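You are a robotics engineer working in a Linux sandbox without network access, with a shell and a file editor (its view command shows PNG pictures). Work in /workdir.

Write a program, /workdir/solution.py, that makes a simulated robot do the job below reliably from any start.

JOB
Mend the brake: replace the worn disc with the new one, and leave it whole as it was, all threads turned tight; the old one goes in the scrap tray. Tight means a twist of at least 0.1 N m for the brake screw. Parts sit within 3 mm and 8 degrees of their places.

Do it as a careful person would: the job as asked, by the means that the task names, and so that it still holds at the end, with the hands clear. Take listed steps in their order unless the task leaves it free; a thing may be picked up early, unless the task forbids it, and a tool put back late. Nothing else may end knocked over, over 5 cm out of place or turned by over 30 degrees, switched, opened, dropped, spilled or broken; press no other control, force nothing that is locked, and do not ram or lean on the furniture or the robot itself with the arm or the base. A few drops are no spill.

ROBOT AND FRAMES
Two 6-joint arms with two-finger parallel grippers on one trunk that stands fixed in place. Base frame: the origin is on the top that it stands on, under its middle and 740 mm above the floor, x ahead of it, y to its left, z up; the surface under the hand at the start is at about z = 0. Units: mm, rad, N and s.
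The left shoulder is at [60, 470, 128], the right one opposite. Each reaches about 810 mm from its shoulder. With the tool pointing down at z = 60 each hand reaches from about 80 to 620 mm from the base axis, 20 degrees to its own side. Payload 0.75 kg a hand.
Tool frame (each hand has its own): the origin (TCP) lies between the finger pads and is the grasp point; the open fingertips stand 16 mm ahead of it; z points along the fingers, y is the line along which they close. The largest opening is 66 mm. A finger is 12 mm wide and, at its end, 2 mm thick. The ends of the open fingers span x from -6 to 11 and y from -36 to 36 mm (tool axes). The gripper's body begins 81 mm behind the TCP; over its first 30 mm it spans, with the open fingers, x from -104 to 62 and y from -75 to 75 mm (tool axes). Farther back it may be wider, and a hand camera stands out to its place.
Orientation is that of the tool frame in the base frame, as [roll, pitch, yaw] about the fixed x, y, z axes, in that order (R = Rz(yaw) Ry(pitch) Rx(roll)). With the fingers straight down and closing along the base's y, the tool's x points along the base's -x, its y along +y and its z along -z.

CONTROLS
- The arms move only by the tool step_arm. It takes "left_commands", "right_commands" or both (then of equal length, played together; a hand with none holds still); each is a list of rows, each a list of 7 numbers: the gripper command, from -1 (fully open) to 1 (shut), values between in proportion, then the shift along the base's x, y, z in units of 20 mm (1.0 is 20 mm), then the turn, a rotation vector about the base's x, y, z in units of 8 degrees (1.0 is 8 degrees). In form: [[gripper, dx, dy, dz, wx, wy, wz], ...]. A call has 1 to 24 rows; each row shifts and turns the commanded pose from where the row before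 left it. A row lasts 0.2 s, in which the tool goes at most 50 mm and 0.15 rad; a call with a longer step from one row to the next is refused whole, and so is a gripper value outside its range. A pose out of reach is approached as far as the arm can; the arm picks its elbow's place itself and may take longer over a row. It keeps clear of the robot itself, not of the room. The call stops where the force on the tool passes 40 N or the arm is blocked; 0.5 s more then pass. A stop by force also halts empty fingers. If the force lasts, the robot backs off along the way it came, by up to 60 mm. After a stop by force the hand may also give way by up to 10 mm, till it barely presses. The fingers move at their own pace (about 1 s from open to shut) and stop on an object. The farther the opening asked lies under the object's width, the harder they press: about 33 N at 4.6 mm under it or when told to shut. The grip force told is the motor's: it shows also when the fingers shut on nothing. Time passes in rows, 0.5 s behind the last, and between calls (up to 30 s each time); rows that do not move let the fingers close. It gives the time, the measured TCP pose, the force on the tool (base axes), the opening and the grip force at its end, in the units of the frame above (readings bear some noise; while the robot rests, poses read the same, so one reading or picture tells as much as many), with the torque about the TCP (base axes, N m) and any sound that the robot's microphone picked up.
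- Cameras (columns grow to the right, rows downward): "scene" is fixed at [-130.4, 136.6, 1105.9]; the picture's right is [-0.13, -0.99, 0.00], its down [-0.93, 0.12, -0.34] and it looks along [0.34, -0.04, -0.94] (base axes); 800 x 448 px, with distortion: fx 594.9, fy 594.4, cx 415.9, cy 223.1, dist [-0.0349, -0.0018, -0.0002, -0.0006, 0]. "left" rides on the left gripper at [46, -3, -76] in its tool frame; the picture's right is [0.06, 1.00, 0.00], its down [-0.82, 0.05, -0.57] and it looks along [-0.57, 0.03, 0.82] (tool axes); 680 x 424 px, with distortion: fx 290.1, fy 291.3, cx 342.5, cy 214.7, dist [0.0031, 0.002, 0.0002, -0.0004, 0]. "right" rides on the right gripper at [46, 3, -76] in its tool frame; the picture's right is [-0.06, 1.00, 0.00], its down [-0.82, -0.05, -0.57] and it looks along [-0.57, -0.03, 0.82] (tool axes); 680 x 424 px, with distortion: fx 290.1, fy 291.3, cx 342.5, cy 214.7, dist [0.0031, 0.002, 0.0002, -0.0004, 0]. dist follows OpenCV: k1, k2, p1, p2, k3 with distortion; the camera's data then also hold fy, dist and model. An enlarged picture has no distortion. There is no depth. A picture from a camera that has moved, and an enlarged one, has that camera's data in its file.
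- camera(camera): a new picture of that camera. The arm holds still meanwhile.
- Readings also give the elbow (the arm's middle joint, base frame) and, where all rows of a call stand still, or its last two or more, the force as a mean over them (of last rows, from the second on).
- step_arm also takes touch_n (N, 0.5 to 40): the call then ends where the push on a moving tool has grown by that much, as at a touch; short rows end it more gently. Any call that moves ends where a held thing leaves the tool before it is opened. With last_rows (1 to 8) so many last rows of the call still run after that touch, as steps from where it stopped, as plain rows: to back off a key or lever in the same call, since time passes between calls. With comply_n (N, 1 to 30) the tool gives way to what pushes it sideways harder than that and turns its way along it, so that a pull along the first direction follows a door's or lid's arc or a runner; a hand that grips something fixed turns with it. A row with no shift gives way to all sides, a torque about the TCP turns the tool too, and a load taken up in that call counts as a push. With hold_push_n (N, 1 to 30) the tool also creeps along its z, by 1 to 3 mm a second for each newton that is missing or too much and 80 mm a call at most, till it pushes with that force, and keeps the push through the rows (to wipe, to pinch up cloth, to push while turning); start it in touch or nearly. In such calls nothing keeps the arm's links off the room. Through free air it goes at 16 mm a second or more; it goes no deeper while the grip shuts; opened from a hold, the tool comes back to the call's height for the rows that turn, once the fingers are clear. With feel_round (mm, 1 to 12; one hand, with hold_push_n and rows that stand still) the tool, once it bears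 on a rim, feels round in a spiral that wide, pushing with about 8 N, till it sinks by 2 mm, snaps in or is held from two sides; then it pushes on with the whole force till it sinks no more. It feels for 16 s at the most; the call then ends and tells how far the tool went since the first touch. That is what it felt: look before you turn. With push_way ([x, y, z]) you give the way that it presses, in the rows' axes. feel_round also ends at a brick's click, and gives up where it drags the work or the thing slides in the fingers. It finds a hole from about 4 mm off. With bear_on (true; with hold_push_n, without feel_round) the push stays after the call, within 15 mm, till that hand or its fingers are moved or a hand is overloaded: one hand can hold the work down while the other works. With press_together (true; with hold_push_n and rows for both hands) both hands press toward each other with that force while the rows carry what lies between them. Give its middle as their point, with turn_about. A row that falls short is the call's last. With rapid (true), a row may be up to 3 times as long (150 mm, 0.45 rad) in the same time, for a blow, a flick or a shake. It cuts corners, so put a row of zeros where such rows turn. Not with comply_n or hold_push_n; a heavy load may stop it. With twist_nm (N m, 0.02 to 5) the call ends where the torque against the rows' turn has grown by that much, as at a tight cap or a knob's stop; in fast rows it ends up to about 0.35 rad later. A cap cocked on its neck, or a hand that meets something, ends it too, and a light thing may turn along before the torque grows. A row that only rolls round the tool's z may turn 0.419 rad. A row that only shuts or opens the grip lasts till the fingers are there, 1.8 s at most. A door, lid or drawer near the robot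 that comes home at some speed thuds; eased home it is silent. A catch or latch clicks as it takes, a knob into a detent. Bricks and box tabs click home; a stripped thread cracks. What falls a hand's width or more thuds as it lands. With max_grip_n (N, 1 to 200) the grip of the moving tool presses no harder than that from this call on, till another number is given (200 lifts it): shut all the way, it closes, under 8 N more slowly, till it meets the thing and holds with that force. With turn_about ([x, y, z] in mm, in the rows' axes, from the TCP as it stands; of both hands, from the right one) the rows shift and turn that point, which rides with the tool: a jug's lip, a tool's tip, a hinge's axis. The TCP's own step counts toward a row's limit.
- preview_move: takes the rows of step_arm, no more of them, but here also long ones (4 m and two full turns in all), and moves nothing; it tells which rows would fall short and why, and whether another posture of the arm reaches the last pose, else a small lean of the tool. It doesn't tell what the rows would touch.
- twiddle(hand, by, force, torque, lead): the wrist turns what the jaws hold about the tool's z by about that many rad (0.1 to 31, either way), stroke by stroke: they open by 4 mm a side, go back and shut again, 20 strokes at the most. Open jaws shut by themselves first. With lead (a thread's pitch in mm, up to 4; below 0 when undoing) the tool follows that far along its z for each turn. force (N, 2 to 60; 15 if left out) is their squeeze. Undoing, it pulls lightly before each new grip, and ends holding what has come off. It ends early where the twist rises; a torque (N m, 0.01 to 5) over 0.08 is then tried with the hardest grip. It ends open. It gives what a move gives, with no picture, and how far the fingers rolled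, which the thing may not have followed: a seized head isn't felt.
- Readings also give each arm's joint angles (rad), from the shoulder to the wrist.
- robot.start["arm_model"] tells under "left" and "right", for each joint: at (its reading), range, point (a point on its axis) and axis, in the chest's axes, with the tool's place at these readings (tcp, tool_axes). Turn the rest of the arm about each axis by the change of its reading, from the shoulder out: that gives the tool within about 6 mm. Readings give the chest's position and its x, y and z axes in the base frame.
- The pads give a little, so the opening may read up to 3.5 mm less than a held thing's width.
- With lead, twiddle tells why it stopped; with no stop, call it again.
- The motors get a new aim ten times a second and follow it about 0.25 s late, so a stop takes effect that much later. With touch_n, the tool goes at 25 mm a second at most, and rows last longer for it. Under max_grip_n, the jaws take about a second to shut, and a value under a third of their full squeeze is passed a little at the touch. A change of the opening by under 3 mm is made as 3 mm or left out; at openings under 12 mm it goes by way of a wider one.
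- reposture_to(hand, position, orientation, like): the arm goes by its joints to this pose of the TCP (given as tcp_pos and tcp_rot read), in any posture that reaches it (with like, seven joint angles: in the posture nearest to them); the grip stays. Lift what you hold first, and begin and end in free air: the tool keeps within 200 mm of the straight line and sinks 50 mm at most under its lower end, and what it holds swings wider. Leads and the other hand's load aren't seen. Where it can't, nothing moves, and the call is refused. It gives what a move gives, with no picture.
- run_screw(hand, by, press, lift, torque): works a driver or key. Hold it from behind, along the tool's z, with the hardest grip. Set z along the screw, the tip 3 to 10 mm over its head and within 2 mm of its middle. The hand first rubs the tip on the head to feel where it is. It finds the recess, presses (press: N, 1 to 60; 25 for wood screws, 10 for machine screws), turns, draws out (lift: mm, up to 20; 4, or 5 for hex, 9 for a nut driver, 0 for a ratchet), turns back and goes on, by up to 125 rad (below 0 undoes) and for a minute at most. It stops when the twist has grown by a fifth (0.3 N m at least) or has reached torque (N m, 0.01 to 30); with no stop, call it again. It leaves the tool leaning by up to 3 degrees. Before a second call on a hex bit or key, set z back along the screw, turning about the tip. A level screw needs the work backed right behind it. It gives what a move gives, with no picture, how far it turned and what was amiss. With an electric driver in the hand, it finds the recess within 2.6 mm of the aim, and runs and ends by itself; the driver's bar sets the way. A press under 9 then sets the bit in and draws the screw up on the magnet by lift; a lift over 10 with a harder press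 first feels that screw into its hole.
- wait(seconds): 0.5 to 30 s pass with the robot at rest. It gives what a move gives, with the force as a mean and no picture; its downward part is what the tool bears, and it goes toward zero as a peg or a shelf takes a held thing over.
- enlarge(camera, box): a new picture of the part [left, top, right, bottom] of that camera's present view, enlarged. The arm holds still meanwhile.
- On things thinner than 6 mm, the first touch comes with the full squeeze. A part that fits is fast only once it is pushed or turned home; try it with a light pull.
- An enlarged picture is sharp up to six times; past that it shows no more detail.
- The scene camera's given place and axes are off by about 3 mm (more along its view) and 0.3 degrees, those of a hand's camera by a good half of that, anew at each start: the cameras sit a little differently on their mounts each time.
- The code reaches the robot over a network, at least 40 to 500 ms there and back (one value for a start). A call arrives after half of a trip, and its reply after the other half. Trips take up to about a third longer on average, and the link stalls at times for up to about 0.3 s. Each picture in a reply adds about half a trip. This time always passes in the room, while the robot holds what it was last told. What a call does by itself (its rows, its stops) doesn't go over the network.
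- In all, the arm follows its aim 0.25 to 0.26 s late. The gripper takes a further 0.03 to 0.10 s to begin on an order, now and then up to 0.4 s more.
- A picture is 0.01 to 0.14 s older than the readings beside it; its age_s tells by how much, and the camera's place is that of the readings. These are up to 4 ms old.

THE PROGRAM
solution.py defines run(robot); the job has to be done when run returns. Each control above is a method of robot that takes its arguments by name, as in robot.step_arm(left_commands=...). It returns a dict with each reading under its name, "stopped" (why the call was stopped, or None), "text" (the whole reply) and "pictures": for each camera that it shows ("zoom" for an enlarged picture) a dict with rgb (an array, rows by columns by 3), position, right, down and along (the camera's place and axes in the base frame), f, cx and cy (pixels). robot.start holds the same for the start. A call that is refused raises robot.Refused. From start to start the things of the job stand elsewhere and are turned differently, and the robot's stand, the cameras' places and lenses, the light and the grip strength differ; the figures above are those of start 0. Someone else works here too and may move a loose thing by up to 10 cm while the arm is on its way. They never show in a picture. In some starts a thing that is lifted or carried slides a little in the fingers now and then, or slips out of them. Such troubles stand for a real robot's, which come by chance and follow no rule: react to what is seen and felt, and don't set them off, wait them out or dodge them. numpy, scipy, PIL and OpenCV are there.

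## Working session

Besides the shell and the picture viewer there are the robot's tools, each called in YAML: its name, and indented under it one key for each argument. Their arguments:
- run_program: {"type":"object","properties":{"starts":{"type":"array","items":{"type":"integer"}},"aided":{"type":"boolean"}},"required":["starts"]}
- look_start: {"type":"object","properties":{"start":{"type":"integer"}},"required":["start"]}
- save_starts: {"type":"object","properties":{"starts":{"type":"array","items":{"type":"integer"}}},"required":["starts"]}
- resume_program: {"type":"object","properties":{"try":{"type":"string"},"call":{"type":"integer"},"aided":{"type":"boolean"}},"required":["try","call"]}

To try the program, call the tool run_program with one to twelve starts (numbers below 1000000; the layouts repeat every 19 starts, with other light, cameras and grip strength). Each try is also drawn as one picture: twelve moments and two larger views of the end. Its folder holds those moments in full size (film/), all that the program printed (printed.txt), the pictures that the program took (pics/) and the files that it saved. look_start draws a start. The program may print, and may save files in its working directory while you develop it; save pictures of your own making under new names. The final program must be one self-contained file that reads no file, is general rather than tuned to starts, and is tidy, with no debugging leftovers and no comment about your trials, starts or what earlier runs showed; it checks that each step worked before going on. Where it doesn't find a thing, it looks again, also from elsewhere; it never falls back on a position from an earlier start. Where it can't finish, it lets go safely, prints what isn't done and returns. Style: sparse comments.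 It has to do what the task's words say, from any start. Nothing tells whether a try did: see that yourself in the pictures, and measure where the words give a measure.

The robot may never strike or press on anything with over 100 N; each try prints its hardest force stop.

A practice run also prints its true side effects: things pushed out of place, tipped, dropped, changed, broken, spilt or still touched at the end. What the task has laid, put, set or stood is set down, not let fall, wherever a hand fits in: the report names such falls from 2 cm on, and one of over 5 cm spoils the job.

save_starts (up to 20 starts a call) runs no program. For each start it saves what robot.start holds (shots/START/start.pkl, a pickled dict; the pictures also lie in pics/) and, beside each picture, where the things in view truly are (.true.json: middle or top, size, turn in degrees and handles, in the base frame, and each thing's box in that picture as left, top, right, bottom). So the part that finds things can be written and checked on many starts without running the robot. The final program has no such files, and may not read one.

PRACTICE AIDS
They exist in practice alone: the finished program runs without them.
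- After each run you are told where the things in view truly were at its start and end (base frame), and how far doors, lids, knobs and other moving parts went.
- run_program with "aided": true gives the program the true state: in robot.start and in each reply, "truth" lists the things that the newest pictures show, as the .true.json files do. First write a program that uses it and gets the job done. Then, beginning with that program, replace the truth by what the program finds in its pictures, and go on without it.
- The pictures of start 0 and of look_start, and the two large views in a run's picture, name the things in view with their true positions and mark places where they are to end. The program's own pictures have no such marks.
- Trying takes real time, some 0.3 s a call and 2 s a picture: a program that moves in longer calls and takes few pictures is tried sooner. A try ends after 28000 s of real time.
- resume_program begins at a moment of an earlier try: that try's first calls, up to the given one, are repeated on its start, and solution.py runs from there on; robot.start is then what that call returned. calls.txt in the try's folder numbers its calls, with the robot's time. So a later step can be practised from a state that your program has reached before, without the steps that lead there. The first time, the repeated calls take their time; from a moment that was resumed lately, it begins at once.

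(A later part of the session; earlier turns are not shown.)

```bash
cd /workdir; cat dev/bench.py dev/models.py dev/note.py dev/dbg.py; cat /tmp/ed.py
```

```text
# ---------------------------------------------------------------- finding things

WORKSPACE = 460.0  # the things of the job lie within this distance of the trunk
LOOKOUTS = [(270, 230, 0), (270, 40, 0), (220, 330, 90), (140, 330, 150), (250, 150, -60)]  # x, outward, camera's azimuth
STEADY = (0.15, 0.15, 0.02, 0.03, 0.03, 0.08)  # what is left of the motor's spread after a short move


class Bench:
    """The arms, the cameras and what is known of the things on the table."""

    def __init__(self, robot):
        self.robot = robot
        self.arms = [Arm(robot, side) for side in ("left", "right")]
        self.scene = Camera(robot, "scene")
        self.motor = Thing("motor", WHOLE, (0, 0, 90), (90, 90), (8, 8, 8, 3, 3, 4), range(0, 180, 7), self.motor_guesses, 0.6)
        self.driver = Thing("driver", DRIVER, (0, 0, 150), (15, 25), (8, 8, 8, 4, 4, 6), (0, -3, 3, -6, 6, -10, 10),
                            driver_guesses, 0.45, 12, 1.0)
        self.tray = Thing("tray", TRAY, (0, 0, 25), (25, 25), (8, 8, 6, 2, 2, 6), range(0, 180, 7),
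                          by_colour("red", 18, 4000, 30000), 0.5)
        self.worn, self.new = (Part(name, DISC, -4, -2.5, 46, 8, 0.7, [(a, 0) for a in range(0, 360, 10)], range(-52, 37, 4), [0],
                                    range(0, 90, 10), by_colour(colour, 12, 450, 3000, 10))
                               for name, colour in (("worn disc", "dark"), ("new disc", "orange")))
        self.cover, self.housing = (
            Part(name, body, foot, *measures, [(a + b, (a / wide) ** 2) for a in range(-wide, wide + 1, 7) for b in (0, 180)],
                 range(0, 37, 4), [0, -4, 4], range(0, 180, 7), by_colour("green", 25, 900, 7000, -foot))
            for name, body, foot, *measures, wide in (("cover", COVER, 84, 85.5, 50, 8, 4.5, 28),
                                                      ("housing", HOUSING, 92, 102.5, 38, 5, 2.8, 42)))
        self.worn.seated = self.cover.seated = self.housing.seated = True
        self.rack = None  # where the driver belongs, while it is away
        self.refuge = None  # where the part in the hand can be set down

    def motor_guesses(self, view):
        if self.cover.seated and self.housing.seated:
            return patches(view, "green", 103, 900, 7000)
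        return [pose((x, y, 0)) @ self.motor.T for x in range(-90, 91, 30) for y in range(-90, 91, 30)]

    def spot(self, thing, camera, view):
        """Look closer at whatever may be the thing in a wide view."""
        last = np.array([150.0, 0, 0]) if thing.T is None else thing.middle
        taken = self.new.middle if thing is self.worn else 0
        guesses = sorted((T for T in thing.guesses(view) if thing.off(T, 0) < WORKSPACE and thing.off(T, taken) > 35),
                         key=lambda T: thing.off(T, last))
        for _ in range(6):
            if not guesses:
                break
            place = apply(guesses[0], thing.pivot)
            here = [T for T in guesses if thing.off(T, place) < 40]
            guesses = [T for T in guesses if thing.off(T, place) >= 40]
            close = camera.picture(np.vstack([apply(T, thing.corners) for T in here]), 1.3)
            T = thing.fit(close, [T for T in thing.guesses(close) if thing.off(T, place) < 40] or here, 16, turns=thing.turns)
            if T is not None:
                if thing is not self.driver and thing.T is not None and T[:3, 0] @ thing.T[:3, 0] < 0:
                    T = rolled(T, np.pi)
                thing.T = thing.settled(T, close.T[:3, 3])
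                return True
        return False

    def lookouts(self):
        yield self.scene
        for x, out, azimuth in LOOKOUTS:
            for arm in self.arms:
                side = np.sign(arm.rest[1, 3])
                T = hand_pose((x, side * out, 250), side * np.radians(azimuth))
                if not arm.load and arm.reach(T) is not None:
                    self.go(arm, T, 200)
                    yield arm

    def find(self, *things):
        """Search with the fixed camera first, then with the hands' cameras from several places."""
        for camera in self.lookouts():
            view = camera.picture()
            things = [thing for thing in things if not self.spot(thing, camera, view)]
            if not things:
                return
        raise Failed("not found: " + ", ".join(thing.name for thing in things))

    def other(self, arm):
        return self.arms[arm is self.arms[0]]

    def holder(self, thing):
        return next((arm for arm in self.arms if arm.load is thing), None)

    def park(self, *arms):
        for arm in arms:
            if np.linalg.norm(arm.tip - tip_of(arm.rest)) > 40:
                arm.travel(arm.rest)

    def go(self, arm, T, level=135.0):
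        """Travel with the other arm out of the way."""
        self.park(self.other(arm))
        arm.travel(T, level)

    def align(self, arm, view, reach, others=()):
        """Correct an arm's readings by how its camera sees the motor."""
        M = self.motor.T
        for reach, doubt, least in [(reach, 1, None), (45, 1, None)] if reach else [(0, STEADY, 0.75), (0, 0.35, None), (25, 1, None)]:
            T = self.motor.fit(view, [M], reach, others, (0, -4, 4, -8, 8) if reach else (0,), doubt, least)
            if T is not None:
                arm.correct(M @ inv(T) @ arm.true)
                view.T = arm.eye
                return view
        raise Failed("the motor is not where it was")

    def sight(self, arm, reach):
        marks = apply(self.motor.T, np.vstack([oblong(60, 50, 14), oblong(46, 31, 100)]))
        return self.align(arm, arm.picture(marks, 1.05 + reach / 60), reach)

    def overlook(self, arm, roll):
        self.go(arm, arm.stance(self.motor.middle + 22 * UP, np.array([-25, 0, 100]), np.clip(roll, -2.7, 2.7), 0.05))

    def find_motor(self):
        """Find the motor; if it stands somewhere new, let both hands see it there."""
        before = self.motor.T
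        self.find(self.motor)
        if before is not None and self.motor.off(before, self.motor.middle) < 8:
            self.motor.T = before
            return False
        self.motor.T = flat(*self.motor.middle[:2], 0, heading(self.motor.T))
        for arm in self.arms:
            for roll in (0.0, 1.2, -1.2) * (arm.load is None):
                self.overlook(arm, roll)
                with suppress(Failed):
                    self.sight(arm, 25)
                    break
        self.park(*self.arms)
        return True

    def survey(self):
        for arm in self.arms:
            arm.reposture(arm.reach(arm.rest))
        if all(self.find_motor() for _ in range(4)):
            raise Failed("the motor keeps moving")
        self.find(self.driver, self.new, self.tray)


# ---------------------------------------------------------------- things

PITCH = 34.0  # from the shaft to each screw
HEAD_TOP, THREAD = 103.0, 4.0
FRAME = [slab("base", 60, 50, 0, 14, 1), slab("body", 30, 30, 14, 66, 2, 0), slab("top", 46, 31, 66, 76, 1),
         Rim("face", oblong(59, 49, 14.05)), Rim("face", oblong(45, 30, 76.05))]
PLATE = [Solid("plate", [lozenge(84), lozenge(92)])]
HOUSING = [Solid("flange", [lozenge(92), lozenge(98.5), lozenge(99, .5)]), drum("boss", 19, 99, 112, bevel=1),
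           Rim("face", circle(18, 112.05)), Rim("hole", circle(5.45, 112.05)), *(drum("head", 5.3, 99, 105, x, 1, 0.0) for x in (PITCH, -PITCH))]
COVER = PLATE + HOUSING
HEAD = [drum("head", 5.3, 99, 103, bevel=1.1), Rim("top", circle(4.2, 103.05))]
STUDS = [drum("shaft", 4, 84, 104, bevel=0.8), Rim("end", circle(3.2, 104.05)),
         *(drum("post", 5.5, 76, 92, x, 0.8) for x in (PITCH, -PITCH)), *(Rim("top", circle(r, 92.05, x)) for x in (PITCH, -PITCH) for r in (3.9, 4.65))]
HUB = [Solid("hub", [oblong(7, 7, 76), oblong(7, 7, 83.2), oblong(6.2, 6.2, 84)], 0), Rim("top", oblong(6.2, 6.2, 84.05))]
LINING = [drum("disc", 23, 76, 84), Rim("core", circle(14, 84.05))]
WHOLE = FRAME + LINING + COVER
DISC = [drum("disc", 23, -4, 4), Rim("core", circle(14, 4.05)), Rim("hole", oblong(7.4, 7.4, 4.05))]
TRAY = [Solid("tray", [rounded(65, 54.6, 7.8, z) for z in (0, 26.4)]),
        Rim("brim", rounded(65, 54.6, 7.8, 26.45)), Rim("inside", rounded(62.7, 52.3, 5.7, 26.45))]


def squarish(r, z, power=2.7):
    points = circle(1, 0, n=40)
    return points * r / (np.abs(points) ** power).sum(1, keepdims=True) ** (1 / power) + z * UP


# The driver's frame: the origin at its tip, z toward its handle, x up as it lies.
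DRIVER = [Solid("shaft", [circle(r, z, n=24) for z, r in ((0, 0.7), (3, 2.5), (6, 3), (103, 3))]),
          Solid("collar", [squarish(r, z) for z, r in ((101.8, 7), (104, 10.6), (107, 12), (111, 12.1), (117, 11.1))]),
          Solid("waist", [squarish(10.9, z) for z in (112, 130)], 0),
          Solid("grip", [squarish(r, z) for z, r in ((126.1, 11.8), (136, 13.5), (146, 14.75), (156, 15), (187, 15.1),
                                                     (195, 14.6), (199, 13.3), (202, 8.2), (203.6, 4))]),
          Rim("band", squarish(11.9, 126)), Rim("band", squarish(15.2, 186.8))]


def driver_guesses(view):
    """Poses in which the handle's blue collar, dark grip and blue end all fall on their colours."""
    blue, dark = colour_mask(view, "blue"), colour_mask(view, "dark")
    marks = [(z, blue) for z in (108, 114, 120, 191, 195, 199)] + [(z, dark & ~blue) for z in range(134, 184, 8)]
    for patch in patches(view, "blue", 30, 80, 2200):
        for at in (114, 195):
            poses = [flat(*patch[:2, 3], 24, yaw) @ pose((at, 0, 0), np.c_[UP, (0, 1, 0), (-1, 0, 0)])
                     for yaw in np.radians(np.arange(0, 360, 3))]
            uv = view.pixels(np.vstack([apply(T, [(6, 0, z) for z, _ in marks]) for T in poses]))
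            hits = [mask[round(v), round(u)] if seen else 0.4
                    for (u, v), seen, (_, mask) in zip(uv, view.inside(uv), marks * len(poses))]
            score = np.reshape(hits, (len(poses), -1)).mean(1)
            best = np.argmax(sum(np.roll(score, k) for k in range(-4, 5)))
            if score[best] > 0.6:
                yield poses[best]


class Thing:
    """Something to be found and handled; T is its pose as last seen."""

    def __init__(self, name, body, pivot, heights, spread, turns, guesses, least=0.6, narrowest=0.0, weight=0.0):
        self.name, self.body, self.pivot, self.heights, self.spread = name, body, np.array(pivot, float), heights, spread
        self.turns, self.guesses, self.least, self.narrowest, self.weight = turns, guesses, least, narrowest, weight
        points = np.vstack([piece.points for piece in body])
        low, high = points.min(0), points.max(0)
        self.corners = np.array([np.where([k & 1, k & 2, k & 4], high, low) for k in range(8)])
        self.T, self.seated = None, False

    @property
    def middle(self):
        return apply(self.T, self.pivot)

    def off(self, T, point):
        return np.linalg.norm(apply(T, self.pivot) - point)

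    def settled(self, T, eye):
        """T shifted along the line of sight to a height at which the thing can lie."""
        at = apply(T, self.pivot)
        return pose((at - eye) * (np.clip(at[2], *self.heights) - at[2]) / (at[2] - eye[2])) @ T

    def fit(self, view, guesses, reach, others=(), turns=(0,), doubt=1.0, least=None):
        """The thing's pose near one of the guesses, or None where the picture doesn't bear it out."""
        T, share, count = best_fit(locate(view, self.body, [spun(guess, self.pivot, turn) for turn in np.radians(turns)],
                                          np.multiply(self.spread, doubt), others, reach, self.pivot) for guess in guesses)
        log("  fit", self.name, "%.2f %d" % (share, count), apply(T, self.pivot), apply(T, self.pivot) - apply(guesses[0], self.pivot), np.degrees(rotvec(inv(guesses[0]) @ T)))  # DEV
        return T if share > (least or self.least) and count > 20 else None


class Part(Thing):
    """A flat part, gripped across its middle. In its own frame, its underside is at foot and the fingertips go to level.
    Its last snug mm onto the motor are a close fit."""

    def __init__(self, name, body, foot, level, span, snug, weight, ways, tilts, sides, turns, guesses):
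        super().__init__(name, body, (0, 0, foot + 4), (4, 15), (8, 8, 6, 6, 6, 6), turns, guesses, 0.6, span - 10, weight)
        self.foot, self.span, self.snug = foot, span, snug
        self.grips = []
        for toward, awkward in ways:
            for tilt in tilts:
                H = leaning(level * UP, np.radians(toward), np.radians(tilt), 5.2 - abs(tilt) / 12)
                for side in sides:
                    axis = pose(level * UP) @ flat(0, 0, 0, np.radians(toward))
                    swung = axis @ pose(R=rot((np.radians(side), 0, 0))) @ inv(axis) @ H
                    self.grips.append((awkward + (tilt / 28) ** 2 - min(tilt, 0) / 30 + (side / 5) ** 2, raised(swung, 0.25 * abs(side))))
        self.grips.sort(key=lambda grip: grip[0])


def by_colour(kind, z, least, most, up=0.0):
    return lambda view: (raised(T, up) for T in patches(view, kind, z, least, most))


def block(T, top, a=0.0, b=0.0, r=0.0, x=0.0, y=0.0):
    """A rounded box that stands on the table, for keeping clear of things."""
    return (*apply(T, (x, y, 0))[:2], heading(T), a, b, r, top)


def gaps(points, blocks):
    """Distance of points (..., 3) from the nearest block."""
    x, y, yaw, a, b, r, top = np.array(blocks).T
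    dx, dy = points[..., :1] - x, points[..., 1:2] - y
    u, v = np.abs(dx * np.cos(yaw) + dy * np.sin(yaw)) - a, np.abs(dy * np.cos(yaw) - dx * np.sin(yaw)) - b
    side = np.hypot(np.maximum(u, 0), np.maximum(v, 0)) + np.minimum(np.maximum(u, v), 0) - r
    over = points[..., 2:] - top
    return (np.hypot(np.maximum(side, 0), np.maximum(over, 0)) + np.minimum(np.maximum(side, over), 0)).min(-1)


import pickle, json  # DEV
np.set_printoptions(precision=2, suppress=True, linewidth=170)  # DEV
VERBOSE = [0]; LOG = []; MOVES = open("moves.txt", "w")
def note(arm, *a):
    if not a:
        LOG.append(dict(side=arm.side, t=arm.reply["clock"], aim=arm.solve(arm.aim, arm.q), q=arm.q, F=arm.force, M=np.array(arm.reply[arm.side+"_torque"]), J=arm.forward(arm.q, True)[1], tw=arm.twist, text=arm.reply["text"], w=arm.width, tip=arm.tip))
        d = LOG[-1]; print(d["side"][0], "%.1f" % d["t"], "c-q", (d["aim"] - d["q"]) * 1000, "q", np.round(d["q"] * 1000, 1), "bias", arm.bias * 1000, "F", d["F"], "tip", d["tip"], "w", d["w"], file=MOVES, flush=True)
        extra = [l for l in arm.reply["text"].split("\n") if not l.startswith(("left_", "right_", "clock", "chest", "left joints allow", "right joints allow", "stops so far"))]
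        if extra or arm.stopped:
            print("   !!", arm.reply["clock"], arm.stopped, [l for l in extra if arm.stopped is None or arm.stopped not in l])
    elif VERBOSE[0] or a[0] in ("unsettled", "lower"):
        log("      ", *a)
def show(arm, tag=""):
    print(tag, "t", arm.reply["clock"], "tip", arm.tip, "lean %.1f" % lean(arm.true), "F", arm.force, "tw %.2f" % arm.twist, "w", arm.width, arm.reply[arm.side + "_grasp_force"])
def truth(o, name):
    return [t for t in o["truth"] if t["name"] == name and "centre" in t]


import traceback
STOP = [False]; FIRST = [0]
LOGF = open("log.txt", "w")
def log(*a): print(*a, file=LOGF, flush=True)
def true_screw(S):
    s = [t for t in truth(TRUTH[0], "brake screw") if np.linalg.norm(t["centre"][:2] - S[:2]) < 25] if "truth" in TRUTH[0] else []
    return (s[0]["centre"], s[0]["yaw"], s[0].get("tilt")) if s else None
TRUTH = [None]
class Spy:
    def __init__(self, robot): self.r = robot; self.start = robot.start; TRUTH[0] = robot.start; self.Refused = robot.Refused
    @property
    def _n(self): return self.r._n
    def __getattr__(self, k):
        f = getattr(self.r, k)
        def g(*a, **kw):
            o = f(*a, **kw)
            if o.get("truth"): TRUTH[0] = o
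            return o
        return g

SKIP = ("robot", "reply", "lens", "load", "guesses", "body")
def things_of(job): return {k: v for k, v in job.__dict__.items() if isinstance(v, Thing)}
def save(name, job):
    state = {k: v for k, v in job.__dict__.items() if k not in ("robot", "arms", "scene", "steps") and not isinstance(v, Thing)}
    if state["rack"]: state["rack"] = (job.arms.index(state["rack"][0]),) + state["rack"][1:]
    arms = [({k: v for k, v in a.__dict__.items() if k not in SKIP}, [k for k, v in things_of(job).items() if v is a.load]) for a in job.arms]
    start = {k: v for k, v in job.robot.start.items()}
    pickle.dump((state, arms, {k: (v.T, getattr(v, "seated", None)) for k, v in things_of(job).items()}, start), open(name + ".pkl", "wb"))
    print("saved", name, "at", job.robot._n - 1 + BASE[0], "t", max(a.reply["clock"] for a in job.arms))
    log("saved", name, "at", job.robot._n - 1 + BASE[0], "t", max(a.reply["clock"] for a in job.arms))
BASE = [0]
def load(robot, path, call=0):
    state, arms, things, start = pickle.load(open("/workdir/runs/" + path + ".pkl", "rb")); BASE[0] = call
    now = robot.start; robot = Spy(robot); robot.start = start
    job = Job(robot); job.__dict__.update(state)
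    if job.rack: job.rack = (job.arms[job.rack[0]],) + job.rack[1:]
    for k, T in things.items():
        getattr(job, k).T = T[0] if isinstance(T, tuple) else T
        if isinstance(T, tuple) and isinstance(getattr(job, k), Part): job.seat(getattr(job, k), T[1])
    for a, (d, held) in zip(job.arms, arms):
        d.pop('bias', 0); a.__dict__.update(d); a.reply = now; a.load = getattr(job, held[0]) if held else None
        if a.side + "_tcp_pos" in now: a.take(now)
    return job
def sub(f,a,b):
    f='/workdir/dev/'+f; s=open(f).read(); assert s.count(a)==1,(f,a,s.count(a)); open(f,'w').write(s.replace(a,b))
```

```bash
cd /workdir; cat dev/v_core.py
```

```text
from contextlib import suppress
from itertools import islice

import cv2
import numpy as np
from scipy.spatial import ConvexHull
from scipy.spatial.transform import Rotation

# ---------------------------------------------------------------- geometry

UP = np.array([0.0, 0.0, 1.0])


def pose(p=(0, 0, 0), R=None):
    T = np.eye(4)
    T[:3, 3] = p
    if R is not None:
        T[:3, :3] = R
    return T


def rot(v):
    return Rotation.from_rotvec(v).as_matrix()


def rotvec(R):
    return Rotation.from_matrix(R[:3, :3]).as_rotvec()


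def flat(x, y, z, yaw=0.0):
    return pose((x, y, z), rot((0, 0, yaw)))


def inv(T):
    return pose(-T[:3, :3].T @ T[:3, 3], T[:3, :3].T)


def apply(T, X):
    return np.asarray(X, float) @ T[:3, :3].T + T[:3, 3]


def unit(v):
    return v / (np.linalg.norm(v, axis=-1, keepdims=True) + 1e-12)


def wrap(a, period=2 * np.pi):
    return (a + period / 2) % period - period / 2


def raised(T, by):
    return pose(by * UP) @ T


def backed(T, by):
    return T @ pose(-by * UP)


def rolled(T, by):
    return T @ flat(0, 0, 0, by)


def spun(T, point, by):
    """T turned about the vertical through a point of its own."""
    at = pose(apply(T, point))
    return at @ flat(0, 0, 0, by) @ inv(at) @ T


def facing(T, way):
    """T turned about its own z till its x points along way as nearly as it can."""
    x, y, _ = way @ T[:3, :3]
    return rolled(T, np.arctan2(y, x))


def heading(T):
    return np.arctan2(T[1, 0], T[0, 0])


def lean(T):
    return np.degrees(np.arccos(min(1.0, abs(T[2, 2]))))


# ---------------------------------------------------------------- shapes


def circle(r, z, x=0.0, y=0.0, n=48):
    a = np.arange(n) * 2 * np.pi / n
    return np.c_[x + r * np.cos(a), y + r * np.sin(a), np.full(n, z)]


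def oblong(a, b, z):
    return np.array([[a, b, z], [-a, b, z], [-a, -b, z], [a, -b, z]], float)


class Solid:
    """A convex piece: it gives an outline and hides what lies behind it."""

    def __init__(self, name, points, weight=1.0):
        hull = ConvexHull(np.vstack(points))
        self.name, self.weight = name, weight
        self.points = hull.points[hull.vertices]
        self.planes = np.unique(hull.equations.round(5), axis=0)

    def outline(self, eye_T):
        P = apply(eye_T, self.points)
        if P[:, 2].min() < 3:
            return None
        flat_points = (P[:, :2] / P[:, 2:] * 1000).astype(np.float32)
        order = cv2.convexHull(flat_points, returnPoints=False).ravel()
        return self.points[np.r_[order, order[0]]]

    def hides(self, eye, X, grow):
        a = self.planes[:, :3] @ eye + self.planes[:, 3] - grow
        b = (X - eye) @ self.planes[:, :3].T
        t = -a / np.where(np.abs(b) < 1e-9, 1e-9, b)
        enter = np.where(b < 0, t, 0).max(1)
        leave = np.where(b >= 0, t, 9).min(1)
        return (enter < leave) & (enter < 1 - (2 * max(grow, 0) + 0.3) / np.linalg.norm(X - eye, axis=1))


class Rim:
    """An edge drawn on a body, closed unless told otherwise."""

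    def __init__(self, name, points, weight=1.0, closed=True):
        self.name, self.weight = name, weight
        self.points = np.vstack([points, points[:1]]) if closed else np.array(points, float)

    def outline(self, eye_T):
        return self.points if apply(eye_T, self.points)[:, 2].min() > 3 else None


def drum(name, r, z0, z1, x=0.0, bevel=0.0, weight=1.0, n=48):
    return Solid(name, [circle(r - c, z, x, n=n) for c, z in
                        ((0, z0), (0, z1 - bevel), (bevel, z1))], weight)


def slab(name, a, b, z0, z1, bevel=0.0, weight=1.0):
    return Solid(name, [oblong(a - c, b - c, z) for c, z in
                        ((bevel, z0), (0, z0 + bevel), (0, z1 - bevel), (bevel, z1))], weight)


def rounded(a, b, r, z):
    return np.vstack([circle(r, z, *corner[:2], n=16)[(4 * k + np.arange(5)) % 16]
                      for k, corner in enumerate(oblong(a - r, b - r, z))])


def lozenge(z, less=0.0):
    return np.vstack([circle(25 - less, z, n=64), circle(10 - less, z, 34), circle(10 - less, z, -34)])


# ---------------------------------------------------------------- pictures


class View:
    """A picture with its lens; T is the camera's pose."""

    def __init__(self, pic):
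        self.rgb = np.ascontiguousarray(pic["rgb"][..., :3]).astype(np.uint8)
        self.h, self.w = self.rgb.shape[:2]
        self.f = np.array([pic["f"], pic.get("fy", pic["f"])], float)
        self.c = np.array([pic["cx"], pic["cy"]], float)
        self.dist = np.array(pic.get("dist", np.zeros(5)), float)
        axes = np.c_[pic["right"], pic["down"], pic["along"]]
        self.T = pose(pic["position"], Rotation.from_matrix(axes).as_matrix())
        self.tone = cv2.GaussianBlur(np.sqrt(self.rgb.astype(np.float32) * 255 + 800), (0, 0), 0.7)
        self.blind = np.zeros((self.h, self.w), np.uint8)

    def project(self, P):
        P = np.atleast_2d(P)
        x, y = (P[:, :2] / np.maximum(P[:, 2:], 1e-3)).T
        k1, k2, p1, p2, k3 = self.dist
        r = np.minimum(x * x + y * y, 3.0)
        s = 1 + r * (k1 + r * (k2 + r * k3))
        return np.c_[x * s + 2 * p1 * x * y + p2 * (r + 2 * x * x),
                     y * s + p1 * (r + 2 * y * y) + 2 * p2 * x * y] * self.f + self.c

    def rays(self, uv):
        uv = np.atleast_2d(uv).astype(float)
        P = np.c_[(uv - self.c) / self.f, np.ones(len(uv))]
        for _ in range(5):
            P[:, :2] += (uv - self.project(P)) / self.f
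        return P

    def pixels(self, X):
        return self.project(apply(inv(self.T), X))

    def on_level(self, uv, z):
        d = self.rays(uv) @ self.T[:3, :3].T
        return self.T[:3, 3] + d * ((z - self.T[2, 3]) / np.minimum(d[:, 2], -1e-3))[:, None]

    def inside(self, uv, margin=0):
        ok = np.all((uv >= margin) & (uv <= np.array([self.w, self.h]) - 1 - margin), axis=1)
        at = uv[ok].round().astype(int)
        ok[ok] = self.blind[at[:, 1], at[:, 0]] == 0
        return ok

    def sample(self, image, uv):
        maps = uv.astype(np.float32).reshape(len(uv), -1, 2)
        out = cv2.remap(image, maps, None, cv2.INTER_LINEAR, borderMode=cv2.BORDER_REPLICATE)
        return out.reshape(uv.shape[:-1] + image.shape[2:])


def edge_points(view, T, body, others=(), gap=6.0):
    """Visible points on the edges of a body at pose T in the camera's frame."""
    X, D, owner = [], [], []
    for i, piece in enumerate(body):
        loop = piece.outline(T) if piece.weight else None
        if loop is None:
            continue
        P = apply(T, loop)
        step = np.linalg.norm(np.diff(P[:, :2] / P[:, 2:], axis=0), axis=1) * view.f[0]
        run = np.r_[0, np.cumsum(step)]
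        n = int(np.clip(run[-1] / gap, 12, 260))
        at = (np.arange(n) + 0.5) * run[-1] / n
        k = np.searchsorted(run, at) - 1
        d = loop[k + 1] - loop[k]
        X.append(loop[k] + d * ((at - run[k]) / step[k])[:, None])
        D.append(unit(d))
        owner.append(np.full(n, i))
    if not X:
        return np.zeros((0, 3)), np.zeros((0, 2)), np.zeros((0, 2)), np.zeros(0, int)
    X, D, owner = np.vstack(X), np.vstack(D), np.concatenate(owner)
    uv = view.project(apply(T, X))
    keep = view.inside(uv, 4)
    for To, pieces, grow in [(T, body, -0.15)] + [(To, b, 0.6) for To, b in others]:
        eye, Xo = inv(To)[:3, 3], apply(inv(To) @ T, X)
        for i, piece in enumerate(pieces):
            if isinstance(piece, Solid) and keep.any():
                test = keep & ((owner != i) | (pieces is not body))
                keep[test] = ~piece.hides(eye, Xo[test], grow)
    X, D, owner, uv = X[keep], D[keep], owner[keep], uv[keep]
    t = unit(view.project(apply(T, X + 0.05 * D)) - uv)
    return X, uv, np.c_[t[:, 1], -t[:, 0]], owner


def edge_peaks(view, uv, normal, reach, keep=5):
    """The clearest edges within reach along each normal: their offsets and how clear they are."""
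    s = np.arange(-2 * reach - 2, 2 * reach + 3) * 0.5
    along = np.c_[-normal[:, 1], normal[:, 0]]
    line = uv[:, None] + s[None, :, None] * normal[:, None]
    tone = sum(view.sample(view.tone, line + k * along[:, None]) for k in (-1.5, 0, 1.5)) / 3
    change = tone[:, 2:] - tone[:, :-2]
    grey = change.mean(2, keepdims=True)
    g = np.sqrt((grey ** 2).sum(2) + 3 * ((change - grey) ** 2).sum(2))
    a, b, c = g[:, :-2], g[:, 1:-1], g[:, 2:]
    offset = s[2:-2] + 0.25 * (a - c) / np.minimum(a - 2 * b + c, -1e-6)
    clear = ((b >= a) & (b > c) & (b > 1.8)) * b / (b + 6)
    order = np.argsort(-clear, axis=1)[:, :keep]
    return np.take_along_axis(offset, order, 1), np.take_along_axis(clear, order, 1)


def consensus(J, offset, clear, width, hold, back, reach, draws):
    """The small motion that lays the most points on edges. Random picks of edges give the starts."""
    rng, rows = np.random.default_rng(0), np.arange(len(J))
    places = np.arange(-4 * reach - 8, 4 * reach + 9) / 4
    closeness = clear[:, None] / (1 + ((places[:, None] - offset[:, None]) / width[:, None, None]) ** 2) ** 2
    merit, nearest = closeness.max(2), np.take_along_axis(offset, closeness.argmax(2), 1)

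    def solve(J, w, r):
        weighted = np.swapaxes(J * w[..., None], -1, -2)
        return np.linalg.solve(weighted @ J + np.diag(hold), weighted @ r[..., None] + (hold * back)[:, None])[..., 0]

    def best(D, keep):
        at = np.clip((D @ J.T - places[0]) * 4 + 0.5, 0, len(places) - 1).astype(int)
        order = np.argsort(0.5 * ((D - back) ** 2 @ hold) - merit[rows, at].sum(1))[:keep]
        return D[order], at[order]

    point, peak = np.unravel_index(rng.choice(clear.size, (draws, 8), p=(clear / clear.sum()).ravel()), clear.shape)
    D = np.vstack([np.zeros(6), solve(J[point], 1 / width[point] ** 2, offset[point, peak])])
    for keep in (80, 40, 20, 10, 5, 2):
        D, at = best(D, keep)
        D = solve(J, merit[rows, at] / width ** 2, nearest[rows, at])
    D, at = best(D, 1)
    matched = (np.abs(J @ D[0] - nearest[rows, at[0]]) < width) & (merit[rows, at[0]] > 0)
    return D[0], matched


def fit_pose(views, body, T0, spread, others=(), reaches=(8, 4, 2), pivot=(0, 0, 0)):
    """Refine a body's pose on its edges; others are (pose, body) pairs that may hide it.

    spread: how far (mm, degrees; the body's axes) the pose may lie from T0.
    Gives the pose, the share of edge points that match, and their count.
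    """
    T, pivot = T0.copy(), np.array(pivot, float)
    hold = 1 / np.r_[spread[:3], np.radians(spread[3:])] ** 2
    for reach in reaches:
        rows = []
        for view in views:
            into = inv(view.T)
            Tc = into @ T
            X, uv, normal, _ = edge_points(view, Tc, body, [(into @ To, b) for To, b in others])
            if len(X):
                P = apply(Tc, X)
                nf = normal * view.f / P[:, 2:]
                g = np.c_[nf, -(nf * P[:, :2]).sum(1) / P[:, 2]] @ Tc[:3, :3]
                rows.append((np.c_[g, np.cross(X - pivot, g)], *edge_peaks(view, uv, normal, reach),
                             np.maximum(1.0, 0.3 * view.f[0] / P[:, 2])))
        if not any(row[2].any() for row in rows):
            return T, 0.0, 0
        E = inv(T) @ T0
        d, matched = consensus(*map(np.concatenate, zip(*rows)), hold, np.r_[apply(E, pivot) - pivot, rotvec(E)], reach, 150 * (reach - 2))
        R = rot(d[3:])
        T = T @ pose(d[:3] + pivot - R @ pivot, R)
    return T, matched.mean(), int(matched.sum())


def edge_maps(view, shrink, border):
    """For eight directions, how clearly an edge runs across each place."""
    tone = cv2.resize(view.tone, None, fx=1 / shrink, fy=1 / shrink, interpolation=cv2.INTER_AREA)
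    blind = cv2.resize(view.blind, tone.shape[1::-1], interpolation=cv2.INTER_NEAREST) > 0
    gx, gy = cv2.Sobel(tone, cv2.CV_32F, 1, 0) / 8, cv2.Sobel(tone, cv2.CV_32F, 0, 1) / 8
    xx, xy, yy = (gx * gx).sum(2), (gx * gy).sum(2), (gy * gy).sum(2)
    maps = []
    for a in np.arange(8) * np.pi / 8:
        power = xx * np.cos(a) ** 2 + xy * np.sin(2 * a) + yy * np.sin(a) ** 2
        clear = (power / (xx + yy + 1e-3)) ** 3 * power / (power + 40)
        clear[blind] = 0.15
        maps.append(np.pad(cv2.GaussianBlur(clear.astype(np.float32), (0, 0), 0.7), border, constant_values=0.15))
    return maps


def search_pose(view, body, guesses, others, reach, pivot, keep=4):
    """The likeliest poses of a body within reach (mm) of one of the guesses."""
    into = inv(view.T)
    centre = apply(into @ guesses[0], pivot)
    scale = view.f[0] / max(centre[2], 20)
    shrink = max(1.0, scale / 1.1)
    n = int(min(80, reach * scale / shrink + 2))
    maps, found = edge_maps(view, shrink, n + 1), []
    rest = [(into @ To, b) for To, b in others]
    for guess in guesses:
        for depth in np.arange(-(reach // 14), reach // 14 + 1) * 9:
            T = pose(unit(centre) * depth) @ into @ guess
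            _, uv, normal, owner = edge_points(view, T, body, rest, 2.5 * shrink)
            weights = np.array([piece.weight for piece in body])[owner]
            bins = (np.arctan2(normal[:, 1], normal[:, 0]) * 8 / np.pi).round().astype(int) % 8
            score = np.zeros((2 * n + 1, 2 * n + 1), np.float32)
            for (u, v), k, w in zip(((uv + 0.5) / shrink).astype(int) + 1, bins, weights):
                score += w * maps[k][v:v + 2 * n + 1, u:u + 2 * n + 1]
            for _ in range(2):
                _, best, _, at = cv2.minMaxLoc(score)
                shift = np.r_[(np.array(at) - n) * shrink / view.f * apply(T, pivot)[2], 0]
                found.append((best / (weights.sum() + 10), view.T @ pose(shift) @ T))
                cv2.circle(score, at, 4, 0, -1)
    return [T for _, T in sorted(found, key=lambda f: -f[0])[:keep]]


def locate(view, body, guesses, spread, others=(), reach=0, pivot=(0, 0, 0)):
    """Search for a body near the guesses and fit it."""
    px = view.f[0] / max(apply(inv(view.T) @ guesses[0], pivot)[2], 20)
    steps = [int(np.clip(4 * px, 7, 24)), int(np.clip(2 * px, 4, 10)), 4, 2]
    starts = guesses[:1] + search_pose(view, body, guesses, others, reach, pivot) if reach else guesses
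    return best_fit(fit_pose([view], body, T, spread, others, steps, pivot) for T in starts)


def best_fit(fits):
    return max(fits, key=lambda fit: fit[1] * fit[2] ** 0.4)


def silhouette(view, T, body):
    T, mask = inv(view.T) @ T, np.zeros((view.h, view.w), np.uint8)
    for piece in body:
        loop = piece.outline(T) if isinstance(piece, Solid) else None
        if loop is not None:
            uv = np.clip(view.project(apply(T, loop)), -4000, 4000)
            cv2.fillConvexPoly(mask, (uv * 16).round().astype(np.int32), 1, shift=4)
    return mask


def colour_mask(view, kind):
    r, g, b = cv2.GaussianBlur(view.rgb, (0, 0), 0.7).astype(np.float32).transpose(2, 0, 1) + 4
    mask = {"green": lambda: (g > 1.35 * r) & (g > 1.12 * b) & (g > 20),
            "red": lambda: (r > 2.1 * g) & (r > 2.1 * b) & (r > 35),
            "blue": lambda: (b > 1.3 * g) & (b > 1.7 * r) & (b > 35),
            "orange": lambda: (r > 1.31 * g) & (r < 2.1 * g) & (g > 1.12 * b) & (r > 35),
            "dark": lambda: np.maximum(r, b) < 0.55 * np.median(g)}[kind]()
    return (mask & (view.blind == 0)).astype(np.uint8)


def patches(view, kind, z, least, most):
    """Middles and long axes of the patches of a colour whose area at height z lies between two sizes."""
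    mask = cv2.morphologyEx(colour_mask(view, kind), cv2.MORPH_CLOSE, np.ones((3, 3)))
    count, labels, stats, _ = cv2.connectedComponentsWithStats(mask)
    for k in range(1, count):
        if stats[k, 4] < 6:
            continue
        rows, columns = np.nonzero(labels == k)
        X = view.on_level(np.c_[columns, rows], z)
        depth = apply(inv(view.T), X)[:, 2]
        area = depth ** 3 / view.f.prod() / (view.T[2, 3] - z)
        if least < area.sum() < most:
            spread = np.cov(X[:, :2].T, aweights=area)
            yield flat(*np.average(X[:, :2], 0, area), 0, 0.5 * np.arctan2(2 * spread[0, 1], spread[0, 0] - spread[1, 1]))


class Camera:
    def __init__(self, robot, side):
        self.robot, self.side = robot, side
        self.lens = View(robot.start["pictures"][side])

    @property
    def eye(self):
        return self.lens.T

    def picture(self, around=None, margin=1.15):
        """A new picture, enlarged on some points if they are given."""
        if around is None:
            view = View(self.robot.camera(camera=self.side)["pictures"][self.side])
        else:
            size = np.array([self.lens.w, self.lens.h])
            uv = np.clip(self.lens.project(apply(inv(self.eye), around)), 0, size)
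            box = size * np.clip((np.ptp(uv, axis=0) / size).max() * margin, 1 / 6, 1.0)
            corner = np.clip((uv.max(0) + uv.min(0) - box) / 2, 0, size - box)
            reply = self.robot.enlarge(camera=self.side, box=[int(x) for x in np.r_[corner, corner + box]])
            view = View(reply["pictures"]["zoom"])
        view.T = self.eye
        return view
```

```bash
cd /workdir; for s in 13; do wc -l runs/062_start$s/log.txt; grep -v "^  fit\|^  driver\|^    held\|^  File\|^    " runs/062_start$s/log.txt | cut -c1-220 | head -150; cat runs/062_start$s/printed.txt | cut -c1-200 | head -40; done
```

```text
265 runs/062_start13/log.txt
saved step1 at 25 t 41.6
pick left [0. 0.] 35.0 10.0
  gripping [ 0.1  -0.16 -0.13] [-0.83 -0.21 -0.09] [-1.  -0.2  3. ]
  taking [-0.57 -0.16 -0.28] [-0.16 -0.31 -0.52] roll -8
hover tip [ 1.07 -0.04  8.33] lean 2.7 115.9 [  0.58 -21.78  -4.95   1.57  -2.89   1.45]
   touch [-0.13  0.21  1.53] [-1.8 -7.6  6.8]
TURNED tip [0.47 2.57 1.23] F [ 1.  -1.3 20. ] tw 0.06 q6 -2.89 w 22.3 True False 121.7
hover tip [-0.07  0.25  7.31] lean 2.7 127.2 [  0.48 -22.21  -3.92   1.95  -3.27   2.51]
   touch [0.43 1.22 0.49] [-1.9 -5.7  4.6]
TURNED tip [0.94 2.59 0.15] F [ 1.  -0.4 22. ] tw 0.03 q6 -2.88 w 22.3 True False 132.8
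hover tip [-0.54 -0.64  6.24] lean 2.7 138.3 [  0.25 -20.87  -9.     1.76  -1.42  -0.94]
   touch [-0.55 -1.41  2.63] [-1.8 -8.2  6.2]
TURNED tip [0.76 0.93 0.18] F [-1.3 -6.2 13.8] tw 0.06 q6 -2.89 w 22.3 True False 144.1
hover tip [-0.45  0.08  8.56] lean 2.7 148.5 [  0.25 -20.87  -9.01   1.77  -1.47  -0.93]
   touch [-0.    0.8   0.54] [-1.9 -7.8  5.5]
TURNED tip [1.03 1.79 0.08] F [ 0.7 -1.6 21.4] tw 0.07 q6 -2.89 w 22.3 True False 154.6
hover tip [-0.5  -0.31  8.04] lean 2.6 160.8 [  0.13 -22.27  -8.     1.45   1.31   0.33]
   touch [0.17 1.18 0.91] [-0.2 -1.8  5.9]
TURNED tip [0.71 1.47 0.64] F [-0.4 -6.9 14.6] tw 0.06 q6 -2.88 w 22.3 True False 166.4
RISE [ 0.03 -0.03  3.62] 0.71 25 ([156.0, -18.0, 100.0], 168.0, 0) 175.7
hover tip [ 0.39 -0.14  8.59] lean 2.8 187.2 [  0.   -28.7    1.21   0.24  -9.45  -1.64]
   touch [0.2  0.83 0.9 ] [-0.4 -2.9  5.8]
TURNED tip [0.75 1.48 0.07] F [ 0.2  0.9 18.7] tw 0.05 q6 -2.89 w 22.3 True False 192.9
hover tip [-0.15 -0.32  8.76] lean 2.6 198.3 [ -0.2  -27.95   1.14   0.36  -9.76  -4.21]
   touch [-0.02  0.17  0.78] [-1.7 -6.2  4. ]
TURNED tip [ 0.48  1.03 -0.34] F [-0.4 -8.6 14.9] tw 0.04 q6 -2.88 w 22.3 True False 203.9
hover tip [-0.16 -0.19  7.49] lean 3.9 214.4 [ -0.46 -26.89   0.13   0.91  -6.1   -1.24]
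   touch [-0.12 -0.   -1.59] [-0.4 -1.9  4.2]
TURNED tip [-0.03  0.18 -1.7 ] F [ 1.  -1.2 17.2] tw 0.03 q6 -2.89 w 22.3 True False 220.0
hover tip [0.32 0.82 7.79] lean 4.1 226.3 [ -0.35 -25.08  -4.03  -0.69  -5.65  -1.22]
   touch [-0.04  0.24  0.32] [-1.9 -5.7  5.8]
TURNED tip [-0.93 -2.77 -0.31] F [ 0.  -2.4 16.3] tw 0.05 q6 -2.89 w 22.3 True False 231.9
hover tip [ 0.25 -0.26  8.11] lean 3.9 238.1 [ -0.55 -23.21   0.04  -0.55  -6.26  -1.86]
   touch [-0.33  1.12  0.16] [-1.5 -3.3  5.8]
TURNED tip [ 0.39  0.78 -0.17] F [-0.4 -4.2 15.7] tw 0.06 q6 -2.89 w 22.3 True False 243.8
hover tip [-0.2   0.1   8.23] lean 3.9 249.3 [ -0.64 -22.71  -0.06  -0.68  -6.09  -3.61]
   touch [0.26 0.38 0.17] [-0.1 -4.8  7.8]
TURNED tip [ 0.57  0.63 -0.13] F [ 0.2 -1.6 16.4] tw 0.08 q6 -2.89 w 22.3 True False 255.0
hover tip [ 0.28 -0.19  7.55] lean 3.9 262.0 [ -0.6  -22.46  -0.62  -0.04  -5.27  -2.16]
   touch [ 0.04  1.1  -0.03] [-0.1 -4.7  6. ]
TURNED tip [ 0.62  1.25 -0.24] F [ 1.8 -0.3 19.5] tw 0.11 q6 -2.89 w 22.3 True False 267.6
RISE [ 0.03 -0.03  2.76] 0.78 28 ([131.0, -82.0, 100.0], 163.0, 0) 276.6
hover tip [ 0.69 -0.01  6.51] lean 3.8 287.8 [ -0.66 -22.3   -3.45   1.51   1.04  -1.91]
   touch [ 0.27  0.09 -0.71] [-1.  -3.   5.6]
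TURNED tip [-0.09 -0.06 -1.38] F [ 0.6  1.1 16. ] tw 0.06 q6 -2.89 w 22.3 True False 293.4
hover tip [ 0.06 -0.59  6.05] lean 4.0 301.2 [ -0.74 -24.23  -4.06  -1.    -4.28  -0.67]
   touch [ 0.02 -0.15 -1.08] [-1.5 -5.5  2.8]
TURNED tip [ 0.24  0.09 -1.99] F [ 0.6 -2.6 15.8] tw 0.06 q6 -2.89 w 22.3 True False 306.8
hover tip [ 0.22 -0.49  8.1 ] lean 3.9 311.1 [ -0.74 -24.23  -4.07  -0.99  -4.35  -0.68]
   touch [-0.06  0.44 -1.52] [-0.8 -2.2  2.9]
TURNED tip [ 0.01  0.2  -2.45] F [ 0.5 -0.4 15.3] tw 0.02 q6 -2.89 w 22.3 True False 317.0
saved step2 at 202 t 321.4
plan new disc 0.18 left lean 12 cam [-0.97 -0.13  0.2 ] [ 85.68 243.63  15.  ]
  gripping [-1.2  -0.72  0.88] [ 0.21 -0.38 -0.06] [ 1.1 -0.1 -0.7]
  laid [-1.54  1.45  1.91] [ 0.46  0.07 -0.06] [ 1.4 -0.4  0.8]
saved step3 at 235 t 379.4
plan cover 1.37 left lean 32 cam [-0.41 -0.74  0.53] [146.8  -52.03  88.  ]
plan cover 1.59 left lean 24 cam [-0.53 -0.74  0.41] [142. 300.   8.]
plan cover 1.59 left lean 24 cam [-0.53 -0.74  0.41] [142. 300.   8.]
take cover [0.75 0.35 0.8 ] [-0.36 -0.28  0.13] [-1.   2.4  2.3] 406.3
   gripped 49.3 [0.35 0.05 1.48] [-0.52 -0.31  0.24] [-1.14  3.53  1.4 ]
   lifted [ 0.02 -0.09 -4.11] [-0.4  -0.05 -0.02] [-0.8 -4.2 -8.4]
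   down [ -0.42   1.44 -16.99] [-2.2  1.8  0.6]
   down [ -0.42   1.42 -17.09] [-0.5 -0.1 -3. ]
   down [ -0.42   1.42 -17.09] [-1.1 -1.5 -2.3]
   down [ -0.42   1.42 -17.09] [-0.9 -0.7 -1.5]
   down [ -0.42   1.42 -17.09] [-0.2 -0.3 -3. ]
   down [ -0.42   1.42 -17.09] [-0.3 -0.7 -2.3]
   down [ -0.42   1.42 -17.09] [-0.6 -0.6 -2.4]
   down [ -0.42   1.3  -17.1 ] [-0.7 -3.1 -2.5]
   down [ -0.42   1.2  -17.1 ] [ 1.4 -1.9 -3.5]
TROUBLE taking the cover off the cover was not set down 429.5
Traceback (most recent call last):
<run_path>.Failed: the cover was not set down
   down [  3.47  -1.35 -46.97] [-0.1 -1.2 -6.7]
   down [  1.4    0.52 -47.05] [-1.2 -0.2 -0.5]
   down [  0.6    1.2  -45.52] [ 0.1 -1.1 -1.1]
   down [  0.11   1.51 -42.88] [ 1.   1.  -0.9]
   down [  0.34   1.52 -40.79] [-0.6 -1.5  0. ]
   down [ -0.17   2.   -38.65] [-0.2  0.7 -0.3]
   down [ -0.11   1.59 -35.45] [ 0.8 -1.1 -2.2]
   down [  0.54   1.24 -32.26] [-0.4 -0.2 -0.3]
   down [  1.08   1.15 -31.23] [0.3 0.4 0.1]
saved step4 at 283 t 449.9
plan worn disc inf
TROUBLE putting the worn disc in the scrap tray the worn disc is out of reach 449.9
Traceback (most recent call last):
<run_path>.Failed: the worn disc is out of reach
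   down [  4.81  -1.2  -38.37] [ 2.5 -0.5 -6.3]
   down [  4.06  -1.16 -38.1 ] [ 2.  -1.1 -3.9]
   down [  2.72   0.04 -36.7 ] [ 0.  -0.7  0. ]
   down [  2.17   0.1  -34.53] [ 0.4 -0.3 -0.8]
   down [  3.1    0.11 -32.45] [-0.6 -0.8 -0.5]
   down [  2.73   0.09 -29.06] [ 0.4 -0.4  0.2]
   down [  1.84  -2.08 -25.82] [-0.3 -0.7 -2.6]
   down [  1.78  -1.07 -24.93] [1.  0.7 0.7]
   down [  2.24  -0.51 -21.88] [-0.1  0.4  0.5]
plan worn disc inf
TROUBLE putting the worn disc in the scrap tray the worn disc is out of reach 476.6
Traceback (most recent call last):
<run_path>.Failed: the worn disc is out of reach
   down [  6.18  -2.71 -36.1 ] [ 1.5 -0.6 -7.1]
   down [  5.22  -2.03 -36.32] [-1.5  0.4 -2.2]
   down [  4.11  -0.63 -34.24] [-0.9  0.  -0.8]
   down [  4.39  -1.77 -31.58] [-0.7  0.8 -1.3]
   down [  3.37  -1.6  -29.39] [-0.7  0.6  0.1]
   down [  2.92  -1.67 -27.19] [ 1.5  0.5 -2.1]
   down [  3.13  -2.1  -24.59] [ 0.9  1.2 -0.4]
   down [  4.07  -2.11 -22.6 ] [-0.5  0.7 -0.6]
   down [  4.1   -2.21 -19.9 ] [0.7 1.7 1.3]
plan worn disc inf
TROUBLE putting the worn disc in the scrap tray the worn disc is out of reach 504.0
Traceback (most recent call last):
<run_path>.Failed: the worn disc is out of reach
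saved step1 at 25 t 41.6
saved step2 at 202 t 321.4
saved step3 at 235 t 379.4
   !! 418.0 None ["left hand out of reach, approached as far as the arm can: row 2 (row 2: the arm would meet the robot's body; short by 3.0 mm and 0.0 rad)"]
taking the cover off: the cover was not set down
saved step4 at 283 t 449.9
putting the worn disc in the scrap tray: the worn disc is out of reach
putting the worn disc in the scrap tray: the worn disc is out of reach
putting the worn disc in the scrap tray: the worn disc is out of reach
Traceback (most recent call last):
  File "solution.py", line 1789, in run
    left = job.work()
  File "solution.py", line 1747, in work
    step()
    ~~~~^^
  File "solution.py", line 1700, in discard
    self.scrap(self.worn)
    ~~~~~~~~~~^^^^^^^^^^^
  File "solution.py", line 1569, in scrap
    arm, G = self.take(part, [self.tray.T @ flat(0, 0, 8, a) for a in np.radians(range(0, 360, 20))])
             ~~~~~~~~~^^^^^^^^^^^^^^^^^^^^^^^^^^^^^^^^^^^^^^^^^^^^^^^^^^^^^^^^^^^^^^^^^^^^^^^^^^^^^^^
  File "solution.py", line 1505, in take
    raise Failed(f"the {part.name} is out of reach")
<run_path>.Failed: the worn disc is out of reach
```

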